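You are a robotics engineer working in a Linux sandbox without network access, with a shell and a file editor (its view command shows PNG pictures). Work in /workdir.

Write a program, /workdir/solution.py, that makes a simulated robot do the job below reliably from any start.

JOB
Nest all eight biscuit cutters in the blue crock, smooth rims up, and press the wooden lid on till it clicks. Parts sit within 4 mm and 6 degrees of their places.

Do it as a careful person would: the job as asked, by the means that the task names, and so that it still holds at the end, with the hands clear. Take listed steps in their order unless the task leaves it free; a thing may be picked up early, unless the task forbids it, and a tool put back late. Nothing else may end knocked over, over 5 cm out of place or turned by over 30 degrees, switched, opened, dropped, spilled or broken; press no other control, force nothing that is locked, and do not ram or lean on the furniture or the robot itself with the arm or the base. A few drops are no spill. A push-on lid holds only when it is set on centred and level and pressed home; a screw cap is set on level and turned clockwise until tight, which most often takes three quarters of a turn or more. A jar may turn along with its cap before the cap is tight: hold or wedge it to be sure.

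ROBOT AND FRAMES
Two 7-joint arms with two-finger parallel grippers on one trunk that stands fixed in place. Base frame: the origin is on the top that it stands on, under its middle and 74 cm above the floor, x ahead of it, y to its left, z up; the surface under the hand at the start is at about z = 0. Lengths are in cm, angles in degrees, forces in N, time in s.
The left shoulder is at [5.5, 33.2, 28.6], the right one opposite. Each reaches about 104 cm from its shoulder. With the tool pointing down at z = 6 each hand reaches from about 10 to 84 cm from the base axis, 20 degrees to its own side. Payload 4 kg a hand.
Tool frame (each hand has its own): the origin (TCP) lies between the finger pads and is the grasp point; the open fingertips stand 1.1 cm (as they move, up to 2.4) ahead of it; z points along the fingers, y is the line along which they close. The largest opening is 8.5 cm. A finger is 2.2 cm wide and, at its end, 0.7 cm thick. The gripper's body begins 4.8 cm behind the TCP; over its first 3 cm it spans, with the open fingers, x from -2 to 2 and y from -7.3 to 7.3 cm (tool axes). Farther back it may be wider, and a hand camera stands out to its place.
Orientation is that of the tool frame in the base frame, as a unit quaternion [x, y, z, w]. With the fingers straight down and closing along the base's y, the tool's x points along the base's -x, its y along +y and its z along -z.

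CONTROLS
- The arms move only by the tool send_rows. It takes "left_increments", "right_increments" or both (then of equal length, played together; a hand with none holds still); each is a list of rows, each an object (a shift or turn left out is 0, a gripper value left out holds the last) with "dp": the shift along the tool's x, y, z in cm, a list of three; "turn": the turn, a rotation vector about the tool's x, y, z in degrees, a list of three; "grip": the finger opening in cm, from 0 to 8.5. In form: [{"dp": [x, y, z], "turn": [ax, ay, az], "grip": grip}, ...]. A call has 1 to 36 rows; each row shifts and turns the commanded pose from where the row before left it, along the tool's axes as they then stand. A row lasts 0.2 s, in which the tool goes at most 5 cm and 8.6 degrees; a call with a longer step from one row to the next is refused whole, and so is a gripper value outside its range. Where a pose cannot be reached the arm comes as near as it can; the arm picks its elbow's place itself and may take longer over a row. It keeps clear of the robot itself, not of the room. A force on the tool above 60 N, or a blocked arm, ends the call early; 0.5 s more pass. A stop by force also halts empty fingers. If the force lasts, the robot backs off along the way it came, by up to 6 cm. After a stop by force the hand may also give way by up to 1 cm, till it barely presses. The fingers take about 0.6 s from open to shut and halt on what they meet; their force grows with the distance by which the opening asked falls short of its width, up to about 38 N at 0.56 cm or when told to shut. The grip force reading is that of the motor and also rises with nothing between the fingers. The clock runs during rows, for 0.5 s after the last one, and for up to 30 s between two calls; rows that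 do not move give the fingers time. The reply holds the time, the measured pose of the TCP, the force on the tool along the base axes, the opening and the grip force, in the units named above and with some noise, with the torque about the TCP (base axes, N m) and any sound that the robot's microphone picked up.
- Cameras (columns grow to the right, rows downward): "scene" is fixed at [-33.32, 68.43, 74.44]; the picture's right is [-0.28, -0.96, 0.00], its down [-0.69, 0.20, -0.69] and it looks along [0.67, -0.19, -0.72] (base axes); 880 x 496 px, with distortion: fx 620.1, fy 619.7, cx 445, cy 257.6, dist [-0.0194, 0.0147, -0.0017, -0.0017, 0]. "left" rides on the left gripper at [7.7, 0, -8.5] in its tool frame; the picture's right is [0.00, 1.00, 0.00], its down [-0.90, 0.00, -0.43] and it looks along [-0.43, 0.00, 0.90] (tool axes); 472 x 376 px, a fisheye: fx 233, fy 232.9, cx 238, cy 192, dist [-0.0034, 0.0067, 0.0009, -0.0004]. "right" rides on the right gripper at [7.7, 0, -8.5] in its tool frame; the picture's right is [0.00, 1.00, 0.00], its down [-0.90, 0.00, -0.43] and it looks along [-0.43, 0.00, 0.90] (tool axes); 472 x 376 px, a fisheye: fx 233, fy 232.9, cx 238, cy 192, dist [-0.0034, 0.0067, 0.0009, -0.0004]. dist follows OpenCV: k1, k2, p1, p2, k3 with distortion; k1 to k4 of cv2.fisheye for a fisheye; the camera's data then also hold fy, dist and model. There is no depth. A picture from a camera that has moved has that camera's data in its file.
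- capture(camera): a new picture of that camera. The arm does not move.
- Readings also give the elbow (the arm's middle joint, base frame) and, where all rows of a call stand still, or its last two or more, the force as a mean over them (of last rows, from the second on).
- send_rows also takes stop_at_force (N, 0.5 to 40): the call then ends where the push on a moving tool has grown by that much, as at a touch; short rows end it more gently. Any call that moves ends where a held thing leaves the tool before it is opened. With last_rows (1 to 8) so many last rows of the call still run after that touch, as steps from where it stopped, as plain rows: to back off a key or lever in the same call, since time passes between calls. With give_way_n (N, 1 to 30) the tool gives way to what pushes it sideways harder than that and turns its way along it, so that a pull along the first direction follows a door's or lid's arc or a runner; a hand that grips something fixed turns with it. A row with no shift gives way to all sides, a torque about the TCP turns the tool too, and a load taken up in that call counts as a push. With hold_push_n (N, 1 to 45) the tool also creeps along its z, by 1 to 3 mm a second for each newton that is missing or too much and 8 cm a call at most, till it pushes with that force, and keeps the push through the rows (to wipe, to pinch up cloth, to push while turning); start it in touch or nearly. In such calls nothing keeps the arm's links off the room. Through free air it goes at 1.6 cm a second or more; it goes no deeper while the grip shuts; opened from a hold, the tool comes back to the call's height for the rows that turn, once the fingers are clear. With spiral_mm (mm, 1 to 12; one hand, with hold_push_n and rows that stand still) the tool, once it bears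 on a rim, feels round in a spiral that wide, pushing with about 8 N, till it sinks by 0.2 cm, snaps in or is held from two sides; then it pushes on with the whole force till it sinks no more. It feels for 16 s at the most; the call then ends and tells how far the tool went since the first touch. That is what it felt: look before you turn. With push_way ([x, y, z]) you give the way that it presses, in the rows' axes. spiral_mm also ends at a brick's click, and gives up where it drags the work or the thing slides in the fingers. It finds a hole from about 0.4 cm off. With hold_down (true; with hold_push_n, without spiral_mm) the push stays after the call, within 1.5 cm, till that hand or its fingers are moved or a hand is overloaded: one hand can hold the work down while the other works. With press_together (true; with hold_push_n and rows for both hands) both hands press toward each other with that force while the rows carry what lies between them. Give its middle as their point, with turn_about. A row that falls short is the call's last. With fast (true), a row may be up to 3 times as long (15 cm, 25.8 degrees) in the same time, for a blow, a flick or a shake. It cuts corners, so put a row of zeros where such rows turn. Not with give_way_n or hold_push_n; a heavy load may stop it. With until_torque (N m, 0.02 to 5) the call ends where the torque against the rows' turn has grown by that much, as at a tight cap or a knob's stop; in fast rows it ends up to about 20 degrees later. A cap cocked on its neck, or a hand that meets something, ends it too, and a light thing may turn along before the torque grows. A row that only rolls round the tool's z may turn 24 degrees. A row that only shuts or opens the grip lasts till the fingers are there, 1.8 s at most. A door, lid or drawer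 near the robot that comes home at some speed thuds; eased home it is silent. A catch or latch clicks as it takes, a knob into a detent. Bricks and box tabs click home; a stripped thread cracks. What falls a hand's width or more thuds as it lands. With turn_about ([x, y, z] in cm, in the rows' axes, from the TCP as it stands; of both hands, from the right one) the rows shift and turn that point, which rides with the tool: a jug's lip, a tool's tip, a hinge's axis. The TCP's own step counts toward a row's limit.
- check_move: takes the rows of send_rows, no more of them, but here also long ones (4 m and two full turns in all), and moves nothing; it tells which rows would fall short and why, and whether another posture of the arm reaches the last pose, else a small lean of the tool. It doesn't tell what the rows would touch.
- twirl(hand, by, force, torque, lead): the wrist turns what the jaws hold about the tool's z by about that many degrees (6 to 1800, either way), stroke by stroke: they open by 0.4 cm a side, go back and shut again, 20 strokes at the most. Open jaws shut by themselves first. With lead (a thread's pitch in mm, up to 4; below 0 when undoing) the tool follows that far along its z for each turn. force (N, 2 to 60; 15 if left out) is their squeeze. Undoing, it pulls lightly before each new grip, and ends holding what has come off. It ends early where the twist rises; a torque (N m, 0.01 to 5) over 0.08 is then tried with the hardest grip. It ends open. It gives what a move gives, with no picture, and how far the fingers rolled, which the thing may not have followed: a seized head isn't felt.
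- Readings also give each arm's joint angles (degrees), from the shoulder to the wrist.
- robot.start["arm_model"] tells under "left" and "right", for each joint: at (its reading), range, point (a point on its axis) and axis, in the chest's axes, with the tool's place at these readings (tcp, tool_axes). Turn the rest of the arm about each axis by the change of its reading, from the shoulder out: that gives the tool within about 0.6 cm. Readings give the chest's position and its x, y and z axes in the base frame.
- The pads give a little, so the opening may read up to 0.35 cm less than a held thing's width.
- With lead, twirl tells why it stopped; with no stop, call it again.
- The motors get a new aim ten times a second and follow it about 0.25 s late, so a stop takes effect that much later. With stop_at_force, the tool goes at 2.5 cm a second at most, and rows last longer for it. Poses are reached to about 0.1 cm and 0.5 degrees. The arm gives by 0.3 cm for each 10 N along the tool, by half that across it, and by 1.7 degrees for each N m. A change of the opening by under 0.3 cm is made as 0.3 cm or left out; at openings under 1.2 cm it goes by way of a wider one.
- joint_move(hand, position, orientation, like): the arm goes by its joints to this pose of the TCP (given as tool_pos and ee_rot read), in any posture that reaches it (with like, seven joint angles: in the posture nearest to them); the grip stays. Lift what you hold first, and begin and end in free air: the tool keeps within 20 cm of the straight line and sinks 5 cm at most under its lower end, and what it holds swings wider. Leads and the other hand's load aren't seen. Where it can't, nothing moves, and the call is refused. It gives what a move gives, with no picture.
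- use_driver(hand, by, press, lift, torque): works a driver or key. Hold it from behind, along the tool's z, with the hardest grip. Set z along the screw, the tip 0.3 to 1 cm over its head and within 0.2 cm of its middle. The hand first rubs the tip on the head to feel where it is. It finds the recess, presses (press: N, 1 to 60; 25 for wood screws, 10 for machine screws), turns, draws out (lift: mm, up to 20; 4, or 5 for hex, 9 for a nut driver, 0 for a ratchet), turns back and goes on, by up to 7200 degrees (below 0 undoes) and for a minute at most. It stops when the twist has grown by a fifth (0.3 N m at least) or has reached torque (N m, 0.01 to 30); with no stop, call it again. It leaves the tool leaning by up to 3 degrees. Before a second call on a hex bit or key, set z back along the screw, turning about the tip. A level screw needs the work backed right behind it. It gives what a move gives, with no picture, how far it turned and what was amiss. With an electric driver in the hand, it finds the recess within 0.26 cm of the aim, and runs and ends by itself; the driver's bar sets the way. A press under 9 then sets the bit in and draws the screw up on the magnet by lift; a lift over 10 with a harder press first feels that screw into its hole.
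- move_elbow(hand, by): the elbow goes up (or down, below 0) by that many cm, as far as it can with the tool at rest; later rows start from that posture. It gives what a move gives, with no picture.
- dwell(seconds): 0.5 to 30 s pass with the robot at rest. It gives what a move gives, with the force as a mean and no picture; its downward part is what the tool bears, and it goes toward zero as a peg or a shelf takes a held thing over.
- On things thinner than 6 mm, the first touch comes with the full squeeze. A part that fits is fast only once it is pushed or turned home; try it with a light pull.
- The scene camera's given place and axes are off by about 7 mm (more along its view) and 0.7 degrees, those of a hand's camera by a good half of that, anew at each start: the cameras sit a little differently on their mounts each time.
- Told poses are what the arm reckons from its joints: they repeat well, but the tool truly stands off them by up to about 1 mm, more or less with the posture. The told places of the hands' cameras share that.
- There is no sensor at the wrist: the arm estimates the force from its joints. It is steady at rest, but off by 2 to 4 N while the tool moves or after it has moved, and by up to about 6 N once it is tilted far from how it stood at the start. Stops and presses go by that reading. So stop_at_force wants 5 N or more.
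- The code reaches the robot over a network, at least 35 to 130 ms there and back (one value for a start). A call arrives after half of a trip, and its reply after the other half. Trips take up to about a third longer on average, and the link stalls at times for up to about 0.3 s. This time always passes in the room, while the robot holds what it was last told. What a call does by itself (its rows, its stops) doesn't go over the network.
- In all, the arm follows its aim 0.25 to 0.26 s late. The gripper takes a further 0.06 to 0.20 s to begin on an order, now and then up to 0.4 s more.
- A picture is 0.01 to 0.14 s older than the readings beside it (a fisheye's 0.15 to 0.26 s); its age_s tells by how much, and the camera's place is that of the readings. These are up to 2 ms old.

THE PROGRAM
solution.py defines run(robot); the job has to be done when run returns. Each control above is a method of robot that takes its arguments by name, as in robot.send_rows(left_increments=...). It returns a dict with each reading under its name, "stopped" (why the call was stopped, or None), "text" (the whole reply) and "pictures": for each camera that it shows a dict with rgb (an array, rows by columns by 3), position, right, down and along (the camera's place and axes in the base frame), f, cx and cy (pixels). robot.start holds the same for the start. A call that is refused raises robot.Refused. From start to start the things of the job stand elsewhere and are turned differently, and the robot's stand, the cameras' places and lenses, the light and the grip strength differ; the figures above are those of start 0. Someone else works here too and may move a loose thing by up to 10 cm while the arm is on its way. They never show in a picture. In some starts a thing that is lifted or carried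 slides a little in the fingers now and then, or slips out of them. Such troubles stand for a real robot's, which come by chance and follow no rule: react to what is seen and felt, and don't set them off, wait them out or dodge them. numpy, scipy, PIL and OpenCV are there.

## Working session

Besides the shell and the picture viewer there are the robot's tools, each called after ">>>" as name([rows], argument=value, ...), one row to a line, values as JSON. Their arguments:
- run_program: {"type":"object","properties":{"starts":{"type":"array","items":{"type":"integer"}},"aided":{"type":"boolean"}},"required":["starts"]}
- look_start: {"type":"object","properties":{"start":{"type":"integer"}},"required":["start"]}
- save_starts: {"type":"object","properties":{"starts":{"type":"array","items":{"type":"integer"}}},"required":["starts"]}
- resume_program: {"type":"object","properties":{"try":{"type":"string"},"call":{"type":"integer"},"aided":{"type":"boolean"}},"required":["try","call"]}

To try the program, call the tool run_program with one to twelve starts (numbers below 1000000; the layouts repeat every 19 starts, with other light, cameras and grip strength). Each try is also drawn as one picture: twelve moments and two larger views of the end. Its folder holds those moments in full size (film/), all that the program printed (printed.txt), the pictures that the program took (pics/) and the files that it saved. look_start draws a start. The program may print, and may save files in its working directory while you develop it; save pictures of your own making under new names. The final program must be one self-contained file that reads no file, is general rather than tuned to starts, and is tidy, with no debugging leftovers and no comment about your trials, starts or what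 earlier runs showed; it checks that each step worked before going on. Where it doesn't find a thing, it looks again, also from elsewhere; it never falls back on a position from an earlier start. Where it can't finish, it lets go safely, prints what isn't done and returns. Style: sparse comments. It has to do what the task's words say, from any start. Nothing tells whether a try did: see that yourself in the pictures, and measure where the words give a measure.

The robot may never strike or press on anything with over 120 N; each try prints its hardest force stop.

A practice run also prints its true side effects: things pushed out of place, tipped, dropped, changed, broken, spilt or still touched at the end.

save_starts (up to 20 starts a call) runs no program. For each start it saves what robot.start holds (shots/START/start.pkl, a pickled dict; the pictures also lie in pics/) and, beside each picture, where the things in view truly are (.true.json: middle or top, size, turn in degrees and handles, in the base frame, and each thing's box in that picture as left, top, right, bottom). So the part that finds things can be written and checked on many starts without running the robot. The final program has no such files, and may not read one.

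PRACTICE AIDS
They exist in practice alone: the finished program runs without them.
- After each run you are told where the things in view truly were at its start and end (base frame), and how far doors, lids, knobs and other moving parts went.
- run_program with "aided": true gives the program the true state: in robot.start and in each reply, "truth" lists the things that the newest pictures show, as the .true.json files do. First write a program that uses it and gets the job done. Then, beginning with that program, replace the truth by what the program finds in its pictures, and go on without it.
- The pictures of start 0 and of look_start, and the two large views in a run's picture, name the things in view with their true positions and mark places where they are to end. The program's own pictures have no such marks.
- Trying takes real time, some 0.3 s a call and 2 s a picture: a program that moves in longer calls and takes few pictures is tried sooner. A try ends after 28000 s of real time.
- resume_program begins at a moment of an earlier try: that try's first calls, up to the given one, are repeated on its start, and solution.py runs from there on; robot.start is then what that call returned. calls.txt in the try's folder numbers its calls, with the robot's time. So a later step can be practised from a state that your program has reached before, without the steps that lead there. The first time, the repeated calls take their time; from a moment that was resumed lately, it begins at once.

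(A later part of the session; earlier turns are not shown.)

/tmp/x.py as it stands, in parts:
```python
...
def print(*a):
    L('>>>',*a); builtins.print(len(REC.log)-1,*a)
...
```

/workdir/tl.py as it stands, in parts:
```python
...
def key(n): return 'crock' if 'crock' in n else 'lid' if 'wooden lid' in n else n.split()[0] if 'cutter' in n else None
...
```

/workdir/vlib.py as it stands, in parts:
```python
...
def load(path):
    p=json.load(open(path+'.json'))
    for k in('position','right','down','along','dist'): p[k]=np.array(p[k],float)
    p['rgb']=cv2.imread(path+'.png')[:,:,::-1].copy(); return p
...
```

```bash
cd /workdir; cat src/e_job.py
```

```text
# ---------------------------------------------------------------- the job

YAWS, PITCHES = lattice(np.arange(0, 360, 7.5), np.arange(-50, 51, 10.0)).reshape(-1, 2).T
LEVEL_YAWS = np.unique(YAWS)
PARKED = {'left': [40, 33, 66, 180, 33], 'right': [30, -25, 38, 200, 0]}
SURVEY = [((-6, 7), 17, 120), ((7, 3), 22, 0), ((-2, -8), 17, -120), ((4, 8), 15, -50), ((0, 0), 24, 60)]
# points in the tool frame
CAMERA, IN_VIEW, IN_FULL_VIEW = np.array([(7.7, 0, -8.5), (7, 0, 5.5), (2, 0, 10)])
SEATED_LID = 3.6
STEEPEST_PITCH = 55
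GIRTH = {**{name: 2 * r for name, r in CUTTERS.items()}, 'lid': 2 * KNOB_RADIUS}


@dataclass
class Hold:
    """A thing in the fingers."""
    name: str
    anchor: np.ndarray  # in the tool frame
    pitch: float  # of the tool when the thing is upright
    direct: bool = False  # whether it can go straight into the crock
    seen: np.ndarray = None  # the anchor as the hand's camera sees it

    @property
    def axis(self):
        return tool_axes(np.array([0, 0, 0, 0, self.pitch]))[2]

    @property
    def foot(self):
        return self.anchor - ANCHOR_HEIGHT[self.name] * self.axis

    def balls(self):
        corners = [self.anchor + r * ring(self.axis, 12) + z * self.axis for r, z in PROFILES[self.name][:2]]
        return np.vstack([hand_balls(GIRTH[self.name]), np.pad(np.vstack(corners), ((0, 0), (0, 1)))])


def open_hand(name, spare):
    return hand_balls(min(GIRTH[name] + spare, MAX_OPENING))


def planned_anchor(name, pitch):
    """Where the anchor lies in the tool frame when the fingertips take the top of the thing."""
    sin, cos = np.sin(np.radians(pitch)), np.cos(np.radians(pitch))
    depth = (1.4 if name in CUTTERS else 1.9) - 0.9 * abs(sin)
    below_top = HEIGHT[name] - ANCHOR_HEIGHT[name]
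    return np.stack([-below_top * sin, 0 * sin, fingertip(GIRTH[name]) - depth / cos + below_top * cos], -1)


def viewpoint(side, point, poses):
    """Poses beside these from which the camera sees the point past the fingers."""
    looks = pose_at(side, point, IN_VIEW, poses[..., 3], poses[..., 4])
    looks[..., 2] = np.maximum(looks[..., 2], poses[..., 2] + 3.5)
    return looks


def approach(side, point, poses):
    """The stages of the way down to these poses."""
    return [viewpoint(side, point, poses), raised(poses, 3.5), raised(poses, 1.5), poses]


def nest_poses(side, name, centre, anchor, yaw, pitch):
    """Poses that hold the lid on the crock, or a cutter as deep in it as the fingertips allow."""
    poses = pose_at(side, np.array([*centre[:2], SEATED_LID + ANCHOR_HEIGHT['lid']]), anchor, yaw, pitch)
    if name in CUTTERS:
        lean = np.radians(poses[..., 4])
        poses[..., 2] = CROCK_HEIGHT + 0.25 + fingertip(GIRTH[name]) * np.cos(lean) + 1.1 * abs(np.sin(lean))
    return poses


def righting_grasp(side, name, fit, room):
    """The best grasp of a thing that lies anyhow: its cost, its pose and the pitch that stands the thing up."""
    yaws = YAWS + np.degrees(np.arctan2(fit.axis[1], fit.axis[0]))
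    axis = fit.axis @ tool_axes(np.stack([0 * yaws] * 3 + [yaws, PITCHES], -1))
    upright = np.degrees(np.arctan2(axis[:, 0], -axis[:, 2]))
    points = middle_of(name, fit.anchor, fit.axis) - np.outer(0.6 * np.clip(1.5 * axis[:, 2], -1, 1), fit.axis)
    past_axis = np.interp(abs(axis[:, 2]), [0.3, 0.55], [0.9, 0.3])
    poses = pose_at(side, points, np.outer(fingertip(GIRTH[name]) - past_axis, UP), yaws, PITCHES)
    to_side = np.where(abs(abs(upright) - 90) < STEEPEST_PITCH, 300 + abs(abs(upright) - 90), np.inf)
    cost = np.where(abs(upright) < STEEPEST_PITCH, abs(upright), np.inf if name == 'lid' else to_side)
    cost += np.where(abs(axis[:, 1]) < 0.1, 200 * abs(axis[:, 1]) + abs(PITCHES), np.inf)
    able = np.isfinite(cost)
    if able.any():
        stages = [raised(poses[able], dz) for dz in (headroom(name, fit), 1.5, 0)]
        cost[able] += room.strain(side, stages, open_hand(name, 1.6), [name])
    best = cost.argmin()
    return cost[best], poses[best], upright[best]


def headroom(name, fit):
    """How far the hand has to rise from a grasp of the thing to be clear of it."""
    return envelope(name, fit)[3] - middle_of(name, fit.anchor, fit.axis)[2] + 3


class Job:
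    def __init__(self, robot):
        self.robot = robot
        self.arms = {side: Arm(robot, side) for side in SIGN}
        self.arm, self.hold = None, None
        self.nested, self.closed = [], False
        self.dropped, self.refused = set(), []
        self.scene_camera = np.array(robot.start['pictures']['scene']['position'])
        self.scene = Scene(robot.start['pictures'])
        for side in SIGN:
            self.scene.study(side, robot.start['pictures'][side], RADIUS)

    @property
    def due(self):
        return next((name for name in CUTTERS if name not in self.nested), 'lid')

    # ------------------------------------------------------------ getting about

    def room(self, alone=False):
        camera = [(self.scene_camera, self.scene_camera, 5.0)]
        limbs = {side: camera + ([] if alone else arm.limbs()) for side, arm in self.arms.items()}
        return self.scene.room(limbs, self.refused)

    def balls(self, arm):
        return self.hold.balls() if self.hold and arm is self.arm else hand_balls(arm.width)

    def check(self, stopped=None):
        if self.hold and abs(self.arm.width - GIRTH[self.hold.name]) > 0.6:
            name, self.hold = self.hold.name, None
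            self.dropped.add(name)
            self.scene.lose(name, self.arm.position)
            raise Trouble(f'{name} slipped out of the fingers')
        if stopped:
            raise Trouble(stopped)

    def travel(self, goal, arm=None):
        arm = arm or self.arm
        for stride in (330, 120, 80):
            with suppress(self.robot.Refused):
                for pose in self.room().route(arm.side, arm.joints, arm.pose, goal, self.balls(arm), stride):
                    self.check(arm.swing(pose))
                return
        self.refused.append(posture(arm.side, goal))
        raise Trouble(f'the {arm.side} arm refuses to go there')

    def feel_down(self, goal, speed=0.4, force=6):
        """Lowers the hand gently to the pose. Returns whether it met something on the way."""
        stopped = self.arm.move(goal, speed=speed, stop_at_force=force)
        self.check(None if stopped and 'force' in stopped else stopped)
        return bool(stopped)

    def use(self, side):
        """Gives the table to this arm, with the other one out of its way."""
        if self.arm is self.arms[side]:
            return
        other = self.arms[OTHER[side]]
        other.grip(3.0)
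        self.travel(unwound(other.side, PARKED[other.side]), other)
        self.arm = self.arms[side]
        if side not in self.scene.calibrated:
            self.survey()

    # ------------------------------------------------------------ looking

    def look(self):
        """Takes a picture, and notes what stands on the table and whether the cutter that is due is in its place."""
        not_standing = {*self.nested, *self.dropped, self.hold and self.hold.name}
        view = self.scene.study(self.arm.side, self.arm.picture(), [name for name in RADIUS if name not in not_standing])
        self.check()
        name = self.due
        if name in CUTTERS and name not in self.scene.latest and not (self.hold and self.hold.name == name):
            if self.in_nest(view, name):
                self.scene.fallen.pop(name, None)
                self.dropped.discard(name)
                self.nested.append(name)
        return view

    def look_over(self, point, height, roll=None, within=40):
        """Takes a picture with the camera as nearly over the point as the arm can bring it, if it can."""
        arm = self.arm
        rolls = np.arange(-135, 136, 45) if roll is None else [roll]
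        dx, dy, dz, rolls = lattice(np.arange(-30, 31, 5), np.arange(-30, 31, 5), [0, 6], rolls).reshape(-1, 4).T
        poses = np.stack([point[0] + dx, point[1] + dy, height + dz, 0 * dx, 0 * dx], 1)
        poses[:, 3] = posture(arm.side, poses)[:, 6] - rolls
        off = apart(poses[:, :3] + 5 * tool_axes(poses)[..., 0], point)
        cost = np.where(off < within, 4 * off + 4 * dz + 0.05 * abs(rolls - arm.joints[6]), np.inf)
        cost += self.room().strain(arm.side, [poses], self.balls(arm))
        if not np.isfinite(cost.min()):
            return None
        self.travel(poses[cost.argmin()])
        return self.look()

    def survey(self):
        """Looks the table over from several sides, which also shows how the camera sits on the hand."""
        side = self.arm.side
        self.arm.grip(MAX_OPENING)
        middle = np.mean([self.scene.place(name)[:2] for name in self.scene.latest] or [self.scene.walls - 30], 0)
        turn = 1 if self.arm.joints[6] > 0 else -1
        for count, (shift, height, roll) in enumerate(SURVEY):
            self.look_over(middle + shift, height, roll * turn)
            if count >= 2 and self.scene.calibrate(side):
                return

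    def search(self, name):
        """Looks for a thing where it was last, then all over the table, if need be with the other arm."""
        def known():
            return self.scene.knows(name) or name in self.nested

        hints = [point for point in (self.scene.last_known(name), self.scene.place('crock')) if point is not None]
        first = self.arm.side if self.arm else 'left' if self.scene.walls[1] > 60 else 'right'
        for side in [first] if self.hold else [first, OTHER[first]]:
            self.use(side)
            if not self.hold:
                self.arm.grip(MAX_OPENING)
            far, left = self.scene.walls
            spots = lattice(np.linspace(15, far - 16, 3), np.linspace(left - 54, left - 12, 3)).reshape(-1, 2)
            examined = []
            for spot in hints + list(spots[np.argsort(apart(spots, self.arm.position))]):
                view = None if known() else self.look_over(spot, 20, within=18)
                for patch in view.patches(name, self.scene.walls) if view and name != 'crock' else []:
                    if not known() and all(apart(patch, other) > 4 for other in examined):
                        examined.append(patch)
                        self.examine(name, patch)
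            if known():
                return
        raise Trouble(f'{name} is not to be seen')

    def look_round(self, point):
        """Pictures of the point from three sides."""
        arm, views = self.arm, []
        room = self.room()
        room.cylinders['unknown'] = (*point[:2], 7.0, 8.0)
        poses = pose_at(arm.side, point, IN_FULL_VIEW, YAWS, PITCHES)
        poses = np.vstack([poses, raised(poses, 3)])
        eyes = unit(poses[:, :3] + tool_axes(poses) @ CAMERA - point)
        strain = room.strain(arm.side, [poses], self.balls(arm)) + 100 * abs(eyes[:, 2] - 0.87) + 2 * poses[:, 2] + 0.5 * abs(poses[:, 4])
        for _ in range(3):
            cost = strain + 0.05 * abs(poses[:, 3] - arm.pose[3])
            if np.isfinite(cost.min()):
                self.travel(poses[cost.argmin()])
                views.append(self.look())
                strain = strain + 300 * np.maximum(eyes @ eyes[cost.argmin()] - 0.75, 0)
        return views

    def examine(self, name, patch):
        """Makes out how the thing lies, if this patch of colour is the thing."""
        views = self.look_round(patch)
        fit = None if not views or name in self.nested or self.scene.knows(name) else locate(name, views, patch)
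        if fit is None:
            return
        self.scene.lose(name, fit.anchor)
        if fit.axis[2] > 0.99 and abs(fit.anchor[2] - ANCHOR_HEIGHT[name]) < 0.5:
            self.dropped.discard(name)
            if name in self.look().found:
                return
        self.dropped.add(name)
        self.scene.fallen[name] = fit

    def in_nest(self, view, name):
        """Where the view shows the cutter's smooth rim down in the crock, or None."""
        level = CROCK_FLOOR + ANCHOR_HEIGHT[name]
        if 'crock' not in view.found or np.linalg.norm(self.scene.place('crock') - view.position) > 27:
            return None
        fit = view.fit(name, np.array([*self.scene.place('crock')[:2], level]), spread=0.6, nested=True)
        if fit.score < 0.3 or fit.cover < 0.55 or abs(fit.anchor[2] - level) > 1.0:
            return None
        return Fit(view.at_height(fit.anchor, level), UP, fit.score, fit.cover)

    def follow_slide(self, view):
        """Corrects the hold if the view shows that the thing has slid in the fingers. Returns whether it has."""
        arm, hold = self.arm, self.hold
        before = view.position + view.axes @ hold.seen
        fit = view.fit(hold.name, before, arm.axes @ hold.axis, 1.2)
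        if fit.score < 0.2:
            raise Trouble(f'{hold.name} sits askew in the fingers')
        shift, ray = (fit.anchor - before) @ arm.axes * [1, 0, 1], unit(before - view.position) @ arm.axes
        # Depth shows poorly in a small rim, and worse in one that faces away from the camera.
        depth_doubt = (0.1 + 0.45 / RADIUS[hold.name]) * (2 if hold.pitch < -5 else 1)
        if abs(shift @ ray) < depth_doubt and np.linalg.norm(np.cross(shift, ray)) < 0.13:
            return False
        hold.anchor, hold.seen = hold.anchor + shift, (fit.anchor - view.position) @ view.axes
        if depth_doubt > 0.5 or np.linalg.norm(hold.anchor - planned_anchor(hold.name, hold.pitch)) > 0.6:
            raise Trouble(f'{hold.name} has slid too far in the fingers')
        return True

    # ------------------------------------------------------------ planning

    def grasps(self, side, name, place, room):
        poses = pose_at(side, place, planned_anchor(name, PITCHES), YAWS, PITCHES)
        return poses, room.strain(side, approach(side, place, poses), open_hand(name, 1.3), [name])

    def nestings(self, side, name, anchor, yaws, pitches, room):
        crock = self.scene.last_known('crock')
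        poses = nest_poses(side, name, crock, anchor, yaws, pitches)
        return poses, room.strain(side, approach(side, crock, poses), open_hand(name, 0.8), [name, 'crock'])

    def onward_cost(self, side, name, room):
        """For each stance of a grasp, the cost of taking the thing straight into the crock."""
        poses, strain = self.nestings(side, name, planned_anchor(name, PITCHES), YAWS, PITCHES, room)
        strain = strain + 1000 * (abs(PITCHES + 5) > 36) + abs(PITCHES) * (0.3 if name in CUTTERS else 2)
        return np.where(PITCHES[:, None] == PITCHES, strain + 0.05 * abs(poses[:, None, 3] - poses[:, 3]), np.inf).min(1)

    def change_cost(self, side):
        if self.arm is self.arms[side] or not self.arm and side == 'right':
            return 0
        return 40 if side in self.scene.calibrated else 70

    def choose_arm(self, name, options):
        """Takes the cheapest of the arms' options. Returns it, or None if the arms first had to change over."""
        side = min(options, key=lambda side: options[side][0] + self.change_cost(side))
        if not np.isfinite(options[side][0]):
            self.scene.lose(name, self.scene.last_known(name))
            raise Trouble(f'neither hand can get at {name}')
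        if self.arm is self.arms[side]:
            return options[side]
        self.use(side)
        return None

    def standing_grasp(self, side, name, room):
        """The best grasp of a standing thing: its cost, its pose and whether it leads straight into the crock."""
        poses, cost = self.grasps(side, name, self.scene.place(name), room)
        onward = self.onward_cost(side, name, room)
        cost = cost + abs(PITCHES) + np.minimum(onward, 200)
        if self.arm is self.arms[side]:
            cost += 0.05 * abs(poses[:, 3] - self.arm.pose[3])
        best = cost.argmin()
        return cost[best], poses[best], onward[best] < 200

    def free_spots(self, room):
        """Places on the table with room for the held thing, the handiest first."""
        spots = lattice(np.arange(15, room.far_wall - 10, 3), np.arange(-15, room.left_wall - 8, 3), [0]).reshape(-1, 3)
        gaps = np.min([apart(spots, np.array(c)) - c[2] for c in room.cylinders.values()], 0) - RADIUS[self.hold.name]
        spots = spots[(gaps > 2.5) & (room.clutter_height(spots[:, None] + 6 * ring(UP, 8)).max(1) == 0)]
        return spots[np.argsort(apart(spots, self.scene.last_known('crock')) + 0.3 * apart(spots, self.arm.position))]

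    def resting_pose(self):
        """Where to stand the held thing, or else lay it on its side, so that the next grasp gets it further."""
        arm, hold, name = self.arm, self.hold, self.hold.name
        room, free_room, options = self.room(), self.room(alone=True), []
        onward = {side: self.onward_cost(side, name, free_room) for side in SIGN}
        upright = abs(hold.pitch) < STEEPEST_PITCH

        def next_cost(side, pose):
            fit = Fit(pose[:3] + tool_axes(pose) @ hold.anchor, tool_axes(pose) @ hold.axis, 1, 1)
            if upright:
                return (self.grasps(side, name, fit.anchor, free_room)[1] + abs(PITCHES) + onward[side]).min()
            return righting_grasp(side, name, fit, free_room)[0]

        pitch = hold.pitch if upright else hold.pitch - 90 * np.sign(hold.pitch)
        height = HEIGHT[name] / 2 if upright else RADIUS[name]
        for spot in self.free_spots(room):
            poses = pose_at(arm.side, spot + height * UP, middle_of(name, hold.anchor, hold.axis), LEVEL_YAWS, pitch)
            cost = room.strain(arm.side, [poses, raised(poses, 5.5)], open_hand(name, 0.8)) + 0.05 * abs(poses[:, 3] - arm.pose[3])
            able = np.flatnonzero(np.isfinite(cost))
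            if len(able):
                for i in [cost.argmin()] if upright else able[::3]:
                    again = min(next_cost(side, poses[i]) + self.change_cost(side) for side in SIGN)
                    options.append((cost[i] + min(again, 1000) + 2 * len(options) * upright, poses[i]))
                if min(option[0] for option in options) < (40 if upright else 250) or len(options) > (25 if upright else 150):
                    break
        if not options:
            raise Trouble(f'no free spot for {name}')
        return min(options, key=lambda option: option[0])[1]

    # ------------------------------------------------------------ handling

    def pick(self, name):
        """Takes up a standing thing, unless a look from near by shows that the plan no longer holds."""
        room = self.room(alone=True)
        choice = self.choose_arm(name, {side: self.standing_grasp(side, name, room) for side in SIGN})
        if choice is None:
            return
        arm, before, (_, grasp, direct) = self.arm, self.scene.place(name), choice
        arm.grip(GIRTH[name] + 1.3)
        self.travel(viewpoint(arm.side, before, grasp))
        if name not in self.look().found:
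            self.scene.lose(name, before)
            return
        place = self.scene.place(name)
        grasp = pose_at(arm.side, place, planned_anchor(name, grasp[4]), *grasp[3:])
        strain = self.room().strain(arm.side, approach(arm.side, place, grasp[None]), hand_balls(arm.width), [name])
        if apart(place, before) > 1.0 or not np.isfinite(strain[0]):
            return
        self.scene.touched.add(name)
        self.check(arm.move(raised(grasp, 3.5)))
        if not self.look().has(name, place):
            raise Trouble(f'{name} is no longer under the hand')
        self.scene.lose(name, place)
        self.close_in(name, raised(grasp, HEIGHT[name] - 1.0), grasp)
        self.hold = Hold(name, (place - arm.position) @ arm.axes * [1, 0, 1], grasp[4], direct)
        view = self.look()
        if not view.has(name, place, within=0.45):
            self.hold = None
            raise Trouble(f'{name} is not held as it should be')
        self.hold.seen = (view.fit(name, place).anchor - view.position) @ view.axes
        self.lift()

    def pick_fallen(self, name):
        """Takes up a thing that does not stand on the table, to set it down better."""
        room, fit = self.room(alone=True), self.scene.fallen[name]
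        choice = self.choose_arm(name, {side: righting_grasp(side, name, fit, room) for side in SIGN})
        if choice is None:
            return
        arm, (_, grasp, upright) = self.arm, choice
        arm.grip(GIRTH[name] + 1.6)
        self.travel(raised(grasp, headroom(name, fit)))
        self.scene.lose(name, fit.anchor)
        self.close_in(name, raised(grasp, headroom(name, fit) - 0.7), grasp)
        self.hold = Hold(name, (fit.anchor - arm.position) @ arm.axes * [1, 0, 1], upright)
        self.lift()

    def close_in(self, name, above, grasp):
        """Lowers the open fingers round the thing, making good what the arm is off on the way, and shuts them."""
        arm = self.arm
        if self.feel_down(above, 0.5, 8) or self.feel_down(grasp + np.pad((arm.aim - arm.position)[:2], (0, 3)), 0.5, 8):
            raise Trouble(f'the fingers met something on the way to {name}')
        arm.grip(0)
        if abs(arm.width - GIRTH[name]) > 0.35:
            raise Trouble(f'the fingers missed {name}')

    def lift(self):
        self.check(self.arm.move(raised(self.arm.pose, 3.0), speed=1.5) or self.arm.move(raised(self.arm.pose, 2.5)))

    def line_up(self):
        """Brings the held thing just over the crock. Returns the pose to lower it to and the pose to look from."""
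        arm, hold, before = self.arm, self.hold, self.scene.place('crock')
        poses, strain = self.nestings(arm.side, hold.name, hold.anchor, LEVEL_YAWS, hold.pitch, self.room())
        cost = strain + 0.05 * abs(poses[:, 3] - arm.pose[3])
        if not np.isfinite(cost.min()):
            raise Trouble(f'no way into the crock with {hold.name}')
        yaw, lookout = poses[cost.argmin(), 3], viewpoint(arm.side, before, poses[cost.argmin()])
        self.travel(lookout)
        view = self.look()
        if 'crock' not in view.found:
            self.scene.lose('crock', before)
        if 'crock' not in view.found or apart(self.scene.place('crock'), before) > 1.0:
            return None
        self.follow_slide(view)
        centre = self.hole(view)

        def foot_at(height):
            return pose_at(arm.side, np.array([*centre[:2], height]), hold.foot, yaw, hold.pitch)

        self.scene.touched.add('crock')
        self.check(arm.move(foot_at(6.5)))
        view = self.look()
        if hold.name in CUTTERS and not view.has('crock', self.scene.place('crock'), within=0.7, least=0.1):
            return None
        self.follow_slide(view)
        self.check(arm.move(foot_at(5.05)))
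        miss = np.pad((centre - arm.position - arm.axes @ hold.foot)[:2], (0, 3))
        self.check(arm.move(foot_at(4.7) + miss, speed=0.5))
        return nest_poses(arm.side, hold.name, centre, hold.anchor, yaw, hold.pitch) + miss, lookout

    def hole(self, view):
        """Where the held thing goes in: by the innermost rim, with a slight pull toward the crock's middle."""
        centre = self.scene.place('crock')
        if self.hold.name == 'lid' or not self.nested:
            return centre
        rim = self.in_nest(view, self.nested[-1])
        if rim is None:
            raise Trouble(f'{self.nested.pop()} is not seen in the crock')
        return rim.anchor + (centre - rim.anchor) * min(0.5, 0.04 / (apart(centre, rim.anchor) + 1e-6))

    def let_go(self):
        name, self.hold = self.hold.name, None
        self.scene.lose(name, self.arm.position)
        self.arm.grip(GIRTH[name] + 0.8)
        self.check(self.arm.move(raised(self.arm.pose, 1.5), raised(self.arm.pose, 3.5), speed=1.0))

    def nest(self, goal, lookout):
        name = self.hold.name
        if self.feel_down(goal) and self.arm.position[2] > goal[2] + 0.3:
            raise Trouble(f'{name} met a rim')
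        self.dropped.add(name)
        self.let_go()
        self.check(self.arm.move(lookout))
        self.look()
        if name not in self.nested:
            raise Trouble(f'{name} is not seen in its place')

    def close(self, goal):
        arm = self.arm
        arm.sounds = ''
        if not self.feel_down(raised(goal, -1.0), 0.3) or arm.position[2] > goal[2] + 0.55:
            raise Trouble('the lid does not sit in the crock')
        anchor = self.hold.anchor
        if self.follow_slide(self.look()) and abs(self.hold.anchor[0] - anchor[0]) > 0.2:
            raise Trouble('the lid has slid off the middle')
        for force in (20, 30, 40):
            if not arm.clicked():
                arm.send([{}] * 5, hold_push_n=force, push_way=(-UP @ arm.axes).tolist())
                arm.resync()
        if not arm.clicked():
            raise Trouble('the lid did not click')
        self.closed = True
        self.let_go()

    def set_down(self):
        goal = self.resting_pose()
        self.travel(raised(goal, 5.5))
        self.check(self.arm.move(raised(goal, 1.5)))
        self.feel_down(raised(goal, -0.9), 0.3)
        self.let_go()

    def back_off(self):
        """Lifts the hand clear after a trouble. What it holds is then to be taken afresh."""
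        arm = self.arm
        if self.hold:
            self.hold.direct = False
        if arm and arm.position[2] < 10:
            if not self.hold:
                arm.grip(arm.width + 0.8)
            arm.move(raised(arm.pose, 11 - arm.position[2]), speed=1.0)

    # ------------------------------------------------------------ the whole

    def step(self):
        name = self.due
        if not self.scene.knows('crock'):
            self.search('crock')
        elif self.hold and self.hold.direct:
            lined_up = self.line_up()
            if lined_up and name in CUTTERS:
                self.nest(*lined_up)
            elif lined_up:
                self.close(lined_up[0])
        elif self.hold:
            self.set_down()
        elif not self.scene.knows(name):
            self.search(name)
        elif name in self.scene.fallen:
            self.pick_fallen(name)
        else:
            self.pick(name)

    def work(self):
        steps = troubles = best = 0
        while not self.closed and steps < 50 and troubles < 10:
            steps += 1
            try:
                self.step()
            except Trouble as trouble:
                print('Trouble:', trouble)
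                troubles += 1
                self.back_off()
            if len(self.nested) > best:
                steps, troubles, best = 0, 0, len(self.nested)
        self.finish()

    def finish(self):
        if self.closed:
            lid = np.array([*self.scene.place('crock')[:2], SEATED_LID + ANCHOR_HEIGHT['lid']])
            view = self.look_over(lid, 14)
            print('DONE', view and view.has('lid', lid))
        else:
            print('NOT DONE')


def run(robot):
    Job(robot).work()
```

```bash
cd /workdir; cat dev_log.py; echo ------; cat dev_flip.py; echo ------; cat tl.py; echo -----; cat t21.py; echo ----; cat ev.py; ls runs; ls runs/014_start*/ runs/012_start*/
```

```text
import pickle,time,sys,traceback,builtins
np.set_printoptions(precision=2,suppress=True,linewidth=220)
def _key(n): return 'crock' if 'crock' in n else 'lid' if 'wooden lid' in n else n.split()[0] if 'cutter' in n else n
def L(*a):
    builtins.print(*a,file=REC.f,flush=True)
def print(*a):
    L('>>>',*a); builtins.print(len(REC.log)-1,*a)
class Rec:
    def __init__(s,robot):
        s.f=open('dev.txt','w'); s.r=robot; s.start=robot.start; s.Refused=robot.Refused; s.log=[('start',{},robot.start)]; s.truth={}; s.upd(robot.start); s.t=time.process_time(); s.last=None
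    def upd(s,res):
        s.fresh=set()
        for t in res.get('truth',[]):
            k=_key(t['name']); o=s.truth.get(k); s.truth[k]=t; s.fresh.add(k)
    def __getattr__(s,name):
        f=getattr(s.r,name)
        def g(**kw):
            fr=sys._getframe(1); st=[]
            while fr and fr.f_code.co_name not in('work','run'):
                st.append(fr.f_code.co_name); fr=fr.f_back
            tag='/'.join(x for x in st[::-1] if x not in('step','send','picture','g','wrapped'))
            cpu=time.process_time()-s.t
            try: res=f(**kw)
            except s.Refused as e:
                print('REFUSED',name,tag,e); raise
            s.upd(res); s.t=time.process_time()
            a=JOB.arms[kw.get('hand') or kw.get('camera') or ('left' if 'left_increments' in kw else 'right' if 'right_increments' in kw else JOB.arm.side)]
            H=JOB.hold
            s.log.append((name+':'+tag,kw,{**res,'mount':JOB.scene.mounts[a.side].copy(),'gain':JOB.scene.gains[a.side],'hold':H and dict(vars(H)),'nested':list(JOB.nested)}))
            if name not in('capture','dwell'):
                h=a.side; p=np.array(res[h+'_tool_pos']); R=Rotation.from_quat(res[h+'_ee_rot']).as_matrix(); ex=''
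                if H and H.name in s.fresh:
                    t=s.truth[H.name]; ex=f"| {H.name} {(np.array(t['centre'])-p)@R-middle_of(H.name,H.anchor,H.axis)} t{t['tilt']}"
                L(f'{len(s.log)-1:3d} {res["clock"]:6.1f} {h[0]} {tag:28s}',p,'ph %.0f'%np.degrees(np.arctan2(R[2,0],-R[2,2])),np.array(res[h+'_joint angles']).round().astype(int),'w',res[h+'_width'],'F',res[h+'_wrist_force'],ex,res.get('heard',''),(res['stopped'] or '')[:110],'cpu %.1f'%cpu if cpu>2 else '')
            return res
        return g
    def save(s): pickle.dump(s.log,open('log.pkl','wb'))
def tr(n):
    t=REC.truth.get(n)
    return None if t is None else np.array(t['centre'])
_study=Scene.study
def wrapped(self,side,picture,names,*a,**k):
    view=_study(self,side,picture,names,*a,**k); found=view.found
    L('      see',len(REC.log)-1,self.mounts[side],self.walls,' '.join(f'{n}{(self.place(n)-tr(n))[:2] if tr(n) is not None else self.place(n)[:2].round(1)}' for n in found))
    return view
Scene.study=wrapped
_fs=Job.follow_slide
def _follow(self,view):
    a,h=self.arm,self.hold; before=h.anchor.copy(); t=tr(h.name)
    f=view.fit(h.name,view.position+view.axes@h.seen,a.axes@h.axis,1.2); raw=(f.anchor-view.position-view.axes@h.seen)@a.axes
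    try: return _fs(self,view)
    finally: L('      HELD',h.name,'raw',raw,'s%.2f'%f.score,'SLID' if (h.anchor!=before).any() else '','left',None if t is None else (t+[0,0,ANCHOR_HEIGHT[h.name]-HEIGHT[h.name]/2]-a.position)@a.axes-h.anchor,REC.truth.get(h.name,{}).get('tilt'))
Job.follow_slide=_follow
_in=Job.in_nest
def _in_nest(self,view,name):
    f=_in(self,view,name); c=self.scene.place('crock')
    if c is None: return f
    g=view.fit(name,np.array([*c[:2],4.12]),spread=0.6,nested=True)
    L('      NEST',name,f is not None,(view.at_height(g.anchor,4.12)-c)[:2],'z %.2f s %.2f c %.2f'%(g.anchor[2],g.score,g.cover),'true',None if tr(name) is None else tr(name)-tr('crock'))
    return f
Job.in_nest=_in_nest
def run(robot):
    global REC,JOB
    REC=Rec(robot)
    try:
        JOB=Job(REC); JOB.work()
    finally: REC.save()
------

def study_round(J,name,tag,axis=None):
    J.arm.grip(8.5); J.arm.read(REC.dwell(seconds=1.5)); t=REC.truth[name]; c=np.array(t['centre']); rng=np.random.default_rng(len(REC.log))
    J.scene.fallen.pop(name,None); J.scene.latest.pop(name,None); J.dropped.add(name); nested=J.nested; J.nested=list(CUTTERS) if 0 else nested
    v=J.look_over(c+[*rng.uniform(-7,7,2),0],20,within=18)
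    t=REC.truth[name]; c=np.array(t['centre'])
    vs=J.look_round(np.array([*(c[:2]+rng.uniform(-1.2,1.2,2)),2.0]))
    t=REC.truth[name]
    DATA.append(dict(name=name,tag=tag,axis=axis,truth=t,all=dict(REC.truth),far=v and v.lens,pics=[w.lens for w in vs],mount=J.scene.mounts[J.arm.side].copy(),gain=J.scene.gains[J.arm.side],walls=J.scene.walls.copy()))
    print('SAMPLE',name,tag,t['centre'],t['tilt'])
    return np.array(t['centre']),t['tilt']
DATA=[]
def work(J):
    J.search('crock') if not J.scene.knows('crock') else J.use('right')
    rng=np.random.default_rng(int(J.scene.walls.sum()*1000))
    for name in list(rng.permutation(list(CUTTERS)[4:])[:3])+list(rng.permutation(list(CUTTERS)[:4])[:2]):
        name=str(name)
        try:
            c,tilt=study_round(J,name,'upright',UP); axis=-UP; sign=-1
            for stage in('side','down'):
                fit=Fit(c-(HEIGHT[name]/2-ANCHOR_HEIGHT[name])*axis,axis,1,1); J.scene.fallen[name]=fit
                for _ in range(3):
                    if not J.hold: J.pick_fallen(name)
                h=J.hold; print('hold pitch',h.pitch,'at',J.arm.pose)
                _lg=J.let_go
                def lg():
                    J.ax=J.arm.axes@h.axis; _lg()
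                J.let_go=lg; J.set_down(); J.let_go=_lg; axis=J.ax
                c,tilt=study_round(J,name,stage,-axis)
            J.scene.fallen[name]=Fit(c-1.5*UP,-UP,1,1)
        except Trouble as e:
            print('Trouble',name,e); J.back_off()
            if J.hold: J.set_down()
            pickle.dump(DATA,open('data.pkl','wb'))
            J.scene.fallen[name]=Fit(np.array(REC.truth[name]['centre']),np.array([1.,0,0]),1,1)
    pickle.dump(DATA,open('data.pkl','wb'))
Job.work=work
------
import pickle,sys,time
exec(''.join(open(f'/workdir/src/{f}.py').read() for f in('a_head','b_plan','c_see','d_arm','e_job')))
from vlib import grid,save
np.set_printoptions(precision=2,suppress=True,linewidth=200)
def key(n): return 'crock' if 'crock' in n else 'lid' if 'wooden lid' in n else n.split()[0] if 'cutter' in n else None
def caps(run):
    log=pickle.load(open(f'runs/{run}/log.pkl','rb')); out=[]; last=log[0][2]
    for i,(n,k,r) in enumerate(log):
        if 'right_tool_pos' in r: last=r
        if n.startswith('capture'):
            side=list(r['pictures'])[0]
            T={key(t['name']):np.array(t['centre'])+[0,0,ANCHOR_HEIGHT[key(t['name'])]-HEIGHT[key(t['name'])]/2] for t in r.get('truth',[]) if key(t['name'])}
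            out.append(dict(i=i,tag=n[8:],side=side,pic=r['pictures'][side],T=T,last=last,truth=r.get('truth'),mount=r.get('mount',np.zeros(6)),gain=r.get('gain',1.0),nested=r.get('nested'),hold=r.get('hold')))
    return out
def crop(v,name,a,size=400,gamma=0.7,like=False,margin=2.0):
    c=v.project(a); half=int((RADIUS[name]+margin)*233/np.linalg.norm(a-v.position)*1.25); k=size/2/half
    M=np.float32([[k,0,size/2-k*c[0]],[0,k,size/2-k*c[1]]])
    src=v.rgb if not like else np.dstack([v.like[name]*255]*3)
    return cv2.warpAffine((255*np.clip(src/255,0,1)**gamma).astype(np.uint8),M,(size,size),flags=cv2.INTER_CUBIC),M
def overlay(v,name,a,ax=UP,**kw):
    im,M=crop(v,name,a,**kw); o=ring(ax,48)
    for r,z in PROFILES[name][:2]:
        for q in v.project(a+r*o+z*ax)@M[:,:2].T+M[:,2]: cv2.circle(im,(int(q[0]),int(q[1])),1,(255,255,255) if name!='white' else (255,0,0),-1)
    return im
-----
from tl import *
import glob
ims=[]
for f in sys.argv[1:]:
  for d in pickle.load(open(f'runs/{f}/data.pkl','rb')):
    if d['tag']=='upright' and d['name']!='purple' or len(d['pics'])<3: continue
    for p in d['pics']:
        v=View(p,d['mount'],d['gain']); c=np.array(d['truth']['centre'])
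        ims+= [crop(v,d['name'],c,size=220,margin=1.5)[0]]
    for p in d['pics']:
        v=View(p,d['mount'],d['gain']); ims+= [crop(v,d['name'],c,size=220,margin=1.5,like=True,gamma=1)[0]]
save('/tmp/a.png',grid(ims,6))
----
import pickle,sys,glob,numpy as np
from scipy.spatial.transform import Rotation
np.set_printoptions(precision=2,suppress=True,linewidth=200)
def key(n): return 'crock' if 'crock' in n else 'lid' if 'wooden lid' in n else n.split()[0] if 'cutter' in n else None
for run in sorted(glob.glob(f'runs/{sys.argv[1]}*')):
    log=pickle.load(open(run+'/log.pkl','rb')); T={}; rel=None; held=None; print('==',run,len(log)); tcp=None
    for i,(n,k,r) in enumerate(log):
        side=k.get('hand') or k.get('camera') or ('left' if 'left_increments' in k else 'right' if 'right_increments' in k else None)
        H=r.get('hold'); h=H['name'] if H else None
        if h!=held: rel=None
        if side and side+'_tool_pos' in r: tcp=np.array(r[side+'_tool_pos']); R=Rotation.from_quat(r[side+'_ee_rot']).as_matrix()
        for t in r.get('truth',[]):
            m=key(t['name'])
            if not m: continue
            c=np.array(t['centre'])
            if m==h and tcp is not None and not n.startswith(('capture','dwell')):
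                q=(c-tcp)@R
                if rel is not None and (np.linalg.norm(q-rel[0])>0.22 or abs(t['tilt']-rel[1])>1): print('  slide',i,n,m,q-rel[0],'tilt',t['tilt'],'w',r[side+'_width'])
                rel=q,t['tilt']
            elif m!=h and m in T and T[m][2]!='held' and np.linalg.norm(c-T[m][0])>0.5: print('  moved',T[m][1],i,n,m,T[m][0],c,'tilt',t['tilt'],'tcp',tcp)
            T[m]=c,i,'held' if m==h or (m in T and T[m][2]=='held' and not n.startswith('capture')) else ''
        held=h
002_start1
003_start1
004_start1
005_start5
006_start5
007_start2
007_start24
008_start19
008_start27
008_start29
008_start32
008_start34
008_start37
009_start29
009_start34
009_start41
009_start42
009_start44
009_start45
009_start47
009_start49
009_start50
009_start52
009_start54
009_start55
010_start32
010_start41
010_start49
010_start52
011_start60
011_start61
012_start3
012_start7
013_start7
014_start11
014_start12
014_start16
014_start4
014_start6
014_start9
runs/012_start3/:
calls.txt
data.pkl
dev.txt
film
film.png
log.pkl
pics
printed.txt
solution.py

runs/012_start7/:
calls.txt
data.pkl
dev.txt
film
film.png
log.pkl
pics
printed.txt
solution.py

runs/014_start11/:
calls.txt
dev.txt
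film
film.png
log.pkl
pics
printed.txt
solution.py

runs/014_start12/:
calls.txt
data.pkl
dev.txt
film
film.png
log.pkl
pics
printed.txt
solution.py

runs/014_start16/:
calls.txt
data.pkl
dev.txt
film
film.png
log.pkl
pics
printed.txt
solution.py

runs/014_start4/:
calls.txt
data.pkl
dev.txt
film
film.png
log.pkl
pics
printed.txt
solution.py

runs/014_start6/:
calls.txt
data.pkl
dev.txt
film
film.png
log.pkl
pics
printed.txt
solution.py

runs/014_start9/:
calls.txt
data.pkl
dev.txt
film
film.png
log.pkl
pics
printed.txt
solution.py
```

View /workdir/start0/pics/000_scene.png

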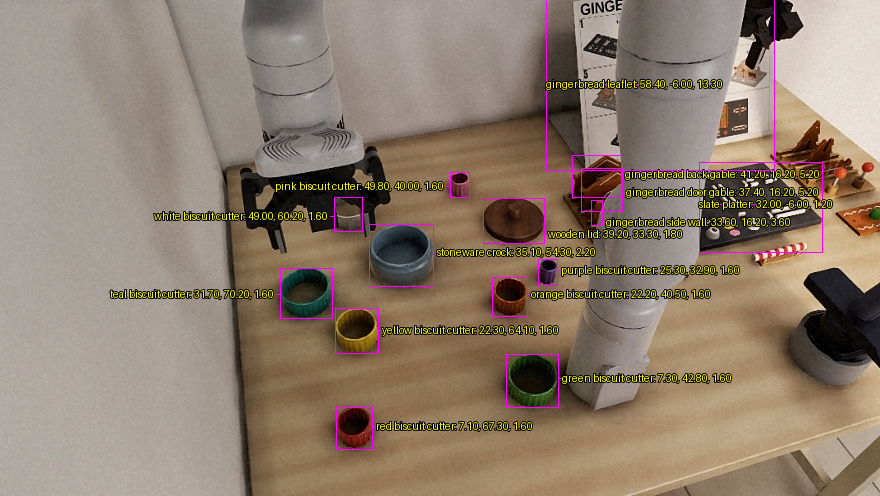

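```bash
cd /workdir; cat > t25.py <<'E'
from tl import *
import glob,json
ts=set()
for f in glob.glob('shots/*/pics/*.true.json'):
    for t in json.load(open(f)):
        if isinstance(t,dict) and key(t['name']): ts.add(t.get('tilt'))
print('start tilts',ts)
for f in sorted(glob.glob('runs/01[234]*/data.pkl')):
    print(f)
    for i,d in enumerate(pickle.load(open(f,'rb'))):
        print('  ',i,d['name'],d['tag'],np.array(d['truth']['centre']),d['truth']['tilt'],d['truth'].get('turn',d['truth'].get('yaw')),d['axis'],len(d['pics']),d['far'] is not None)
E
python3 t25.py; python3 t21.py 014_start6
```

```text
start tilts set()
runs/012_start3/data.pkl
   0 yellow upright [21.1 22.6  1.6] 0 -123.0 [0. 0. 1.] 3 True
   1 red upright [21.6 11.7  1.6] 0 55.0 [0. 0. 1.] 3 True
   2 red side [18.  12.5  1.6] 0 45.0 [ 0.11 -0.06  0.99] 3 True
   3 red down [23.5 11.8  2.1] 90 -89.0 [-1. -0.  0.] 3 True
   4 purple upright [42.2 -0.2  1.6] 0 -164.0 [0. 0. 1.] 3 True
   5 purple side [39.1  0.1  1.3] 90 -127.0 [ 0.79 -0.61 -0.  ] 3 True
   6 purple down [36.1  3.   1.6] 180 -73.0 [-0.  0. -1.] 3 True
   7 orange upright [31.  -5.9  1.6] 0 40.0 [0. 0. 1.] 3 True
   8 orange side [33.  -3.1  2.5] 90 -120.0 [ 0.87 -0.5  -0.  ] 3 True
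   9 orange down [45.1  8.9  1.6] 180 -76.0 [-0.    0.01 -1.  ] 3 True
runs/012_start7/data.pkl
   0 white upright [17.6 27.1  1.6] 0 -116.0 [0. 0. 1.] 3 True
   1 white side [24.2 10.3  4.1] 90 108.0 [-0.99 -0.13  0.  ] 3 True
   2 red upright [51.7 24.7  1.6] 0 -104.0 [0. 0. 1.] 3 True
   3 orange upright [31.9  6.4  1.6] 0 -91.0 [0. 0. 1.] 3 True
runs/014_start12/data.pkl
   0 orange upright [36.4 -4.9  1.6] 0 -113.0 [0. 0. 1.] 3 True
   1 orange side [38.5  2.1  2.5] 90 67.0 [-0.92  0.38  0.  ] 3 True
   2 orange down [35.9  6.   1.6] 180 58.0 [ 0. -0. -1.] 3 True
   3 purple upright [20.8 21.6  1.6] 0 38.0 [0. 0. 1.] 3 True
   4 purple side [20.8 21.6  1.6] 0 38.0 [-1. -0. -0.] 3 True
   5 pink upright [14.4 16.3  1.6] 0 175.0 [0. 0. 1.] 3 True
   6 pink side [14.4 16.3  1.6] 0 175.0 [-1. -0.  0.] 3 True
runs/014_start16/data.pkl
   0 pink upright [42.2  7.1  1.6] 0 -163.0 [0. 0. 1.] 3 True
   1 pink side [39.4  6.1  1.7] 90 30.0 [ 0.5  -0.86 -0.01] 3 True
   2 pink down [39.   9.1  1.6] 180 29.0 [ 0.  0. -1.] 3 True
   3 orange upright [33.5 28.6  1.6] 0 -159.0 [0. 0. 1.] 3 True
   4 orange side [45.1  6.3  2.5] 90 -105.0 [-0.97  0.26  0.  ] 3 True
   5 orange down [39.1  0.   1.6] 180 38.0 [ 0.01  0.   -1.  ] 3 True
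   6 purple upright [22.6 -4.8  1.6] 0 176.0 [0. 0. 1.] 3 True
runs/014_start4/data.pkl
   0 orange upright [19.5  6.4  1.6] 0 -138.0 [0. 0. 1.] 3 True
   1 orange side [23.8  5.7  2.5] 90 75.0 [ 0.97 -0.26  0.  ] 3 True
   2 orange down [47.9 12.1  1.6] 180 5.0 [ 0. -0. -1.] 3 True
   3 purple upright [14.4 14.8  1.6] 0 5.0 [0. 0. 1.] 3 True
   4 purple side [14.4 14.8  1.6] 0 5.0 [-0.97  0.26 -0.  ] 3 True
   5 pink upright [22.  26.9  1.6] 0 52.0 [0. 0. 1.] 3 True
runs/014_start6/data.pkl
   0 pink upright [25.3 31.3  1.6] 0 95.0 [0. 0. 1.] 3 True
   1 pink side [36.1  9.   1.7] 90 -120.0 [ 0.87 -0.5   0.  ] 3 True
   2 pink down [36.2 11.9  1.6] 180 168.0 [ 0. -0. -1.] 3 True
   3 orange upright [27.1  3.5  1.6] 0 44.0 [0. 0. 1.] 3 True
   4 orange side [29.4  9.   2.5] 90 90.0 [-1. -0. -0.] 3 True
   5 orange down [45.  12.   1.6] 180 164.0 [ 0.01 -0.   -1.  ] 3 True
   6 purple upright [26.  -2.   1.3] 90 179.0 [0. 0. 1.] 3 True
   7 white upright [58.4 23.1  1.6] 0 30.0 [0. 0. 1.] 3 True
   8 white side [58.4 23.1  1.6] 0 30.0 [ 0.5  -0.87  0.  ] 3 True
   9 teal upright [37.7 39.1  1.6] 0 -94.0 [0. 0. 1.] 3 True
   10 teal side [37.7 39.1  1.6] 0 -94.0 [-0.26 -0.96  0.  ] 3 True
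runs/014_start9/data.pkl
   0 pink upright [19.1  5.5  1.6] 0 62.0 [0. 0. 1.] 3 True
   1 pink side [29.7  2.9  1.7] 90 52.0 [-0.8   0.61  0.  ] 3 True
   2 pink down [30.   3.   1.6] 180 75.0 [ 0.  0. -1.] 3 True
   3 orange upright [37.5 -0.7  1.6] 0 107.0 [0. 0. 1.] 3 True
   4 orange side [42.6  2.   2.5] 90 -150.0 [ 0.5  -0.87  0.  ] 3 True
   5 orange down [39.4  2.5  1.6] 180 175.0 [-0. -0. -1.] 3 True
   6 purple upright [23.2 33.3  1.6] 0 57.0 [0. 0. 1.] 3 True
   7 purple side [21.2  5.9  1.3] 90 53.0 [ 0.8  -0.6  -0.01] 3 True
   8 purple down [18.   6.   1.6] 180 180.0 [-0.  0. -1.] 3 True
   9 white upright [56.3 21.5  1.6] 0 -68.0 [0. 0. 1.] 3 True
   10 white side [48.  14.5  4.1] 90 -172.0 [ 0.13 -0.99 -0.  ] 3 True
   11 white down [57.  21.   1.6] 180 136.0 [ 0. -0. -1.] 3 True
   12 green upright [43.2 25.   1.6] 0 4.0 [0. 0. 1.] 3 True
   13 green side [44.9 21.3  3.3] 90 120.0 [0.87 0.5  0.  ] 3 True
   14 green down [42.2 26.6  1.6] 180 -35.0 [ 0.  0. -1.] 3 True
```

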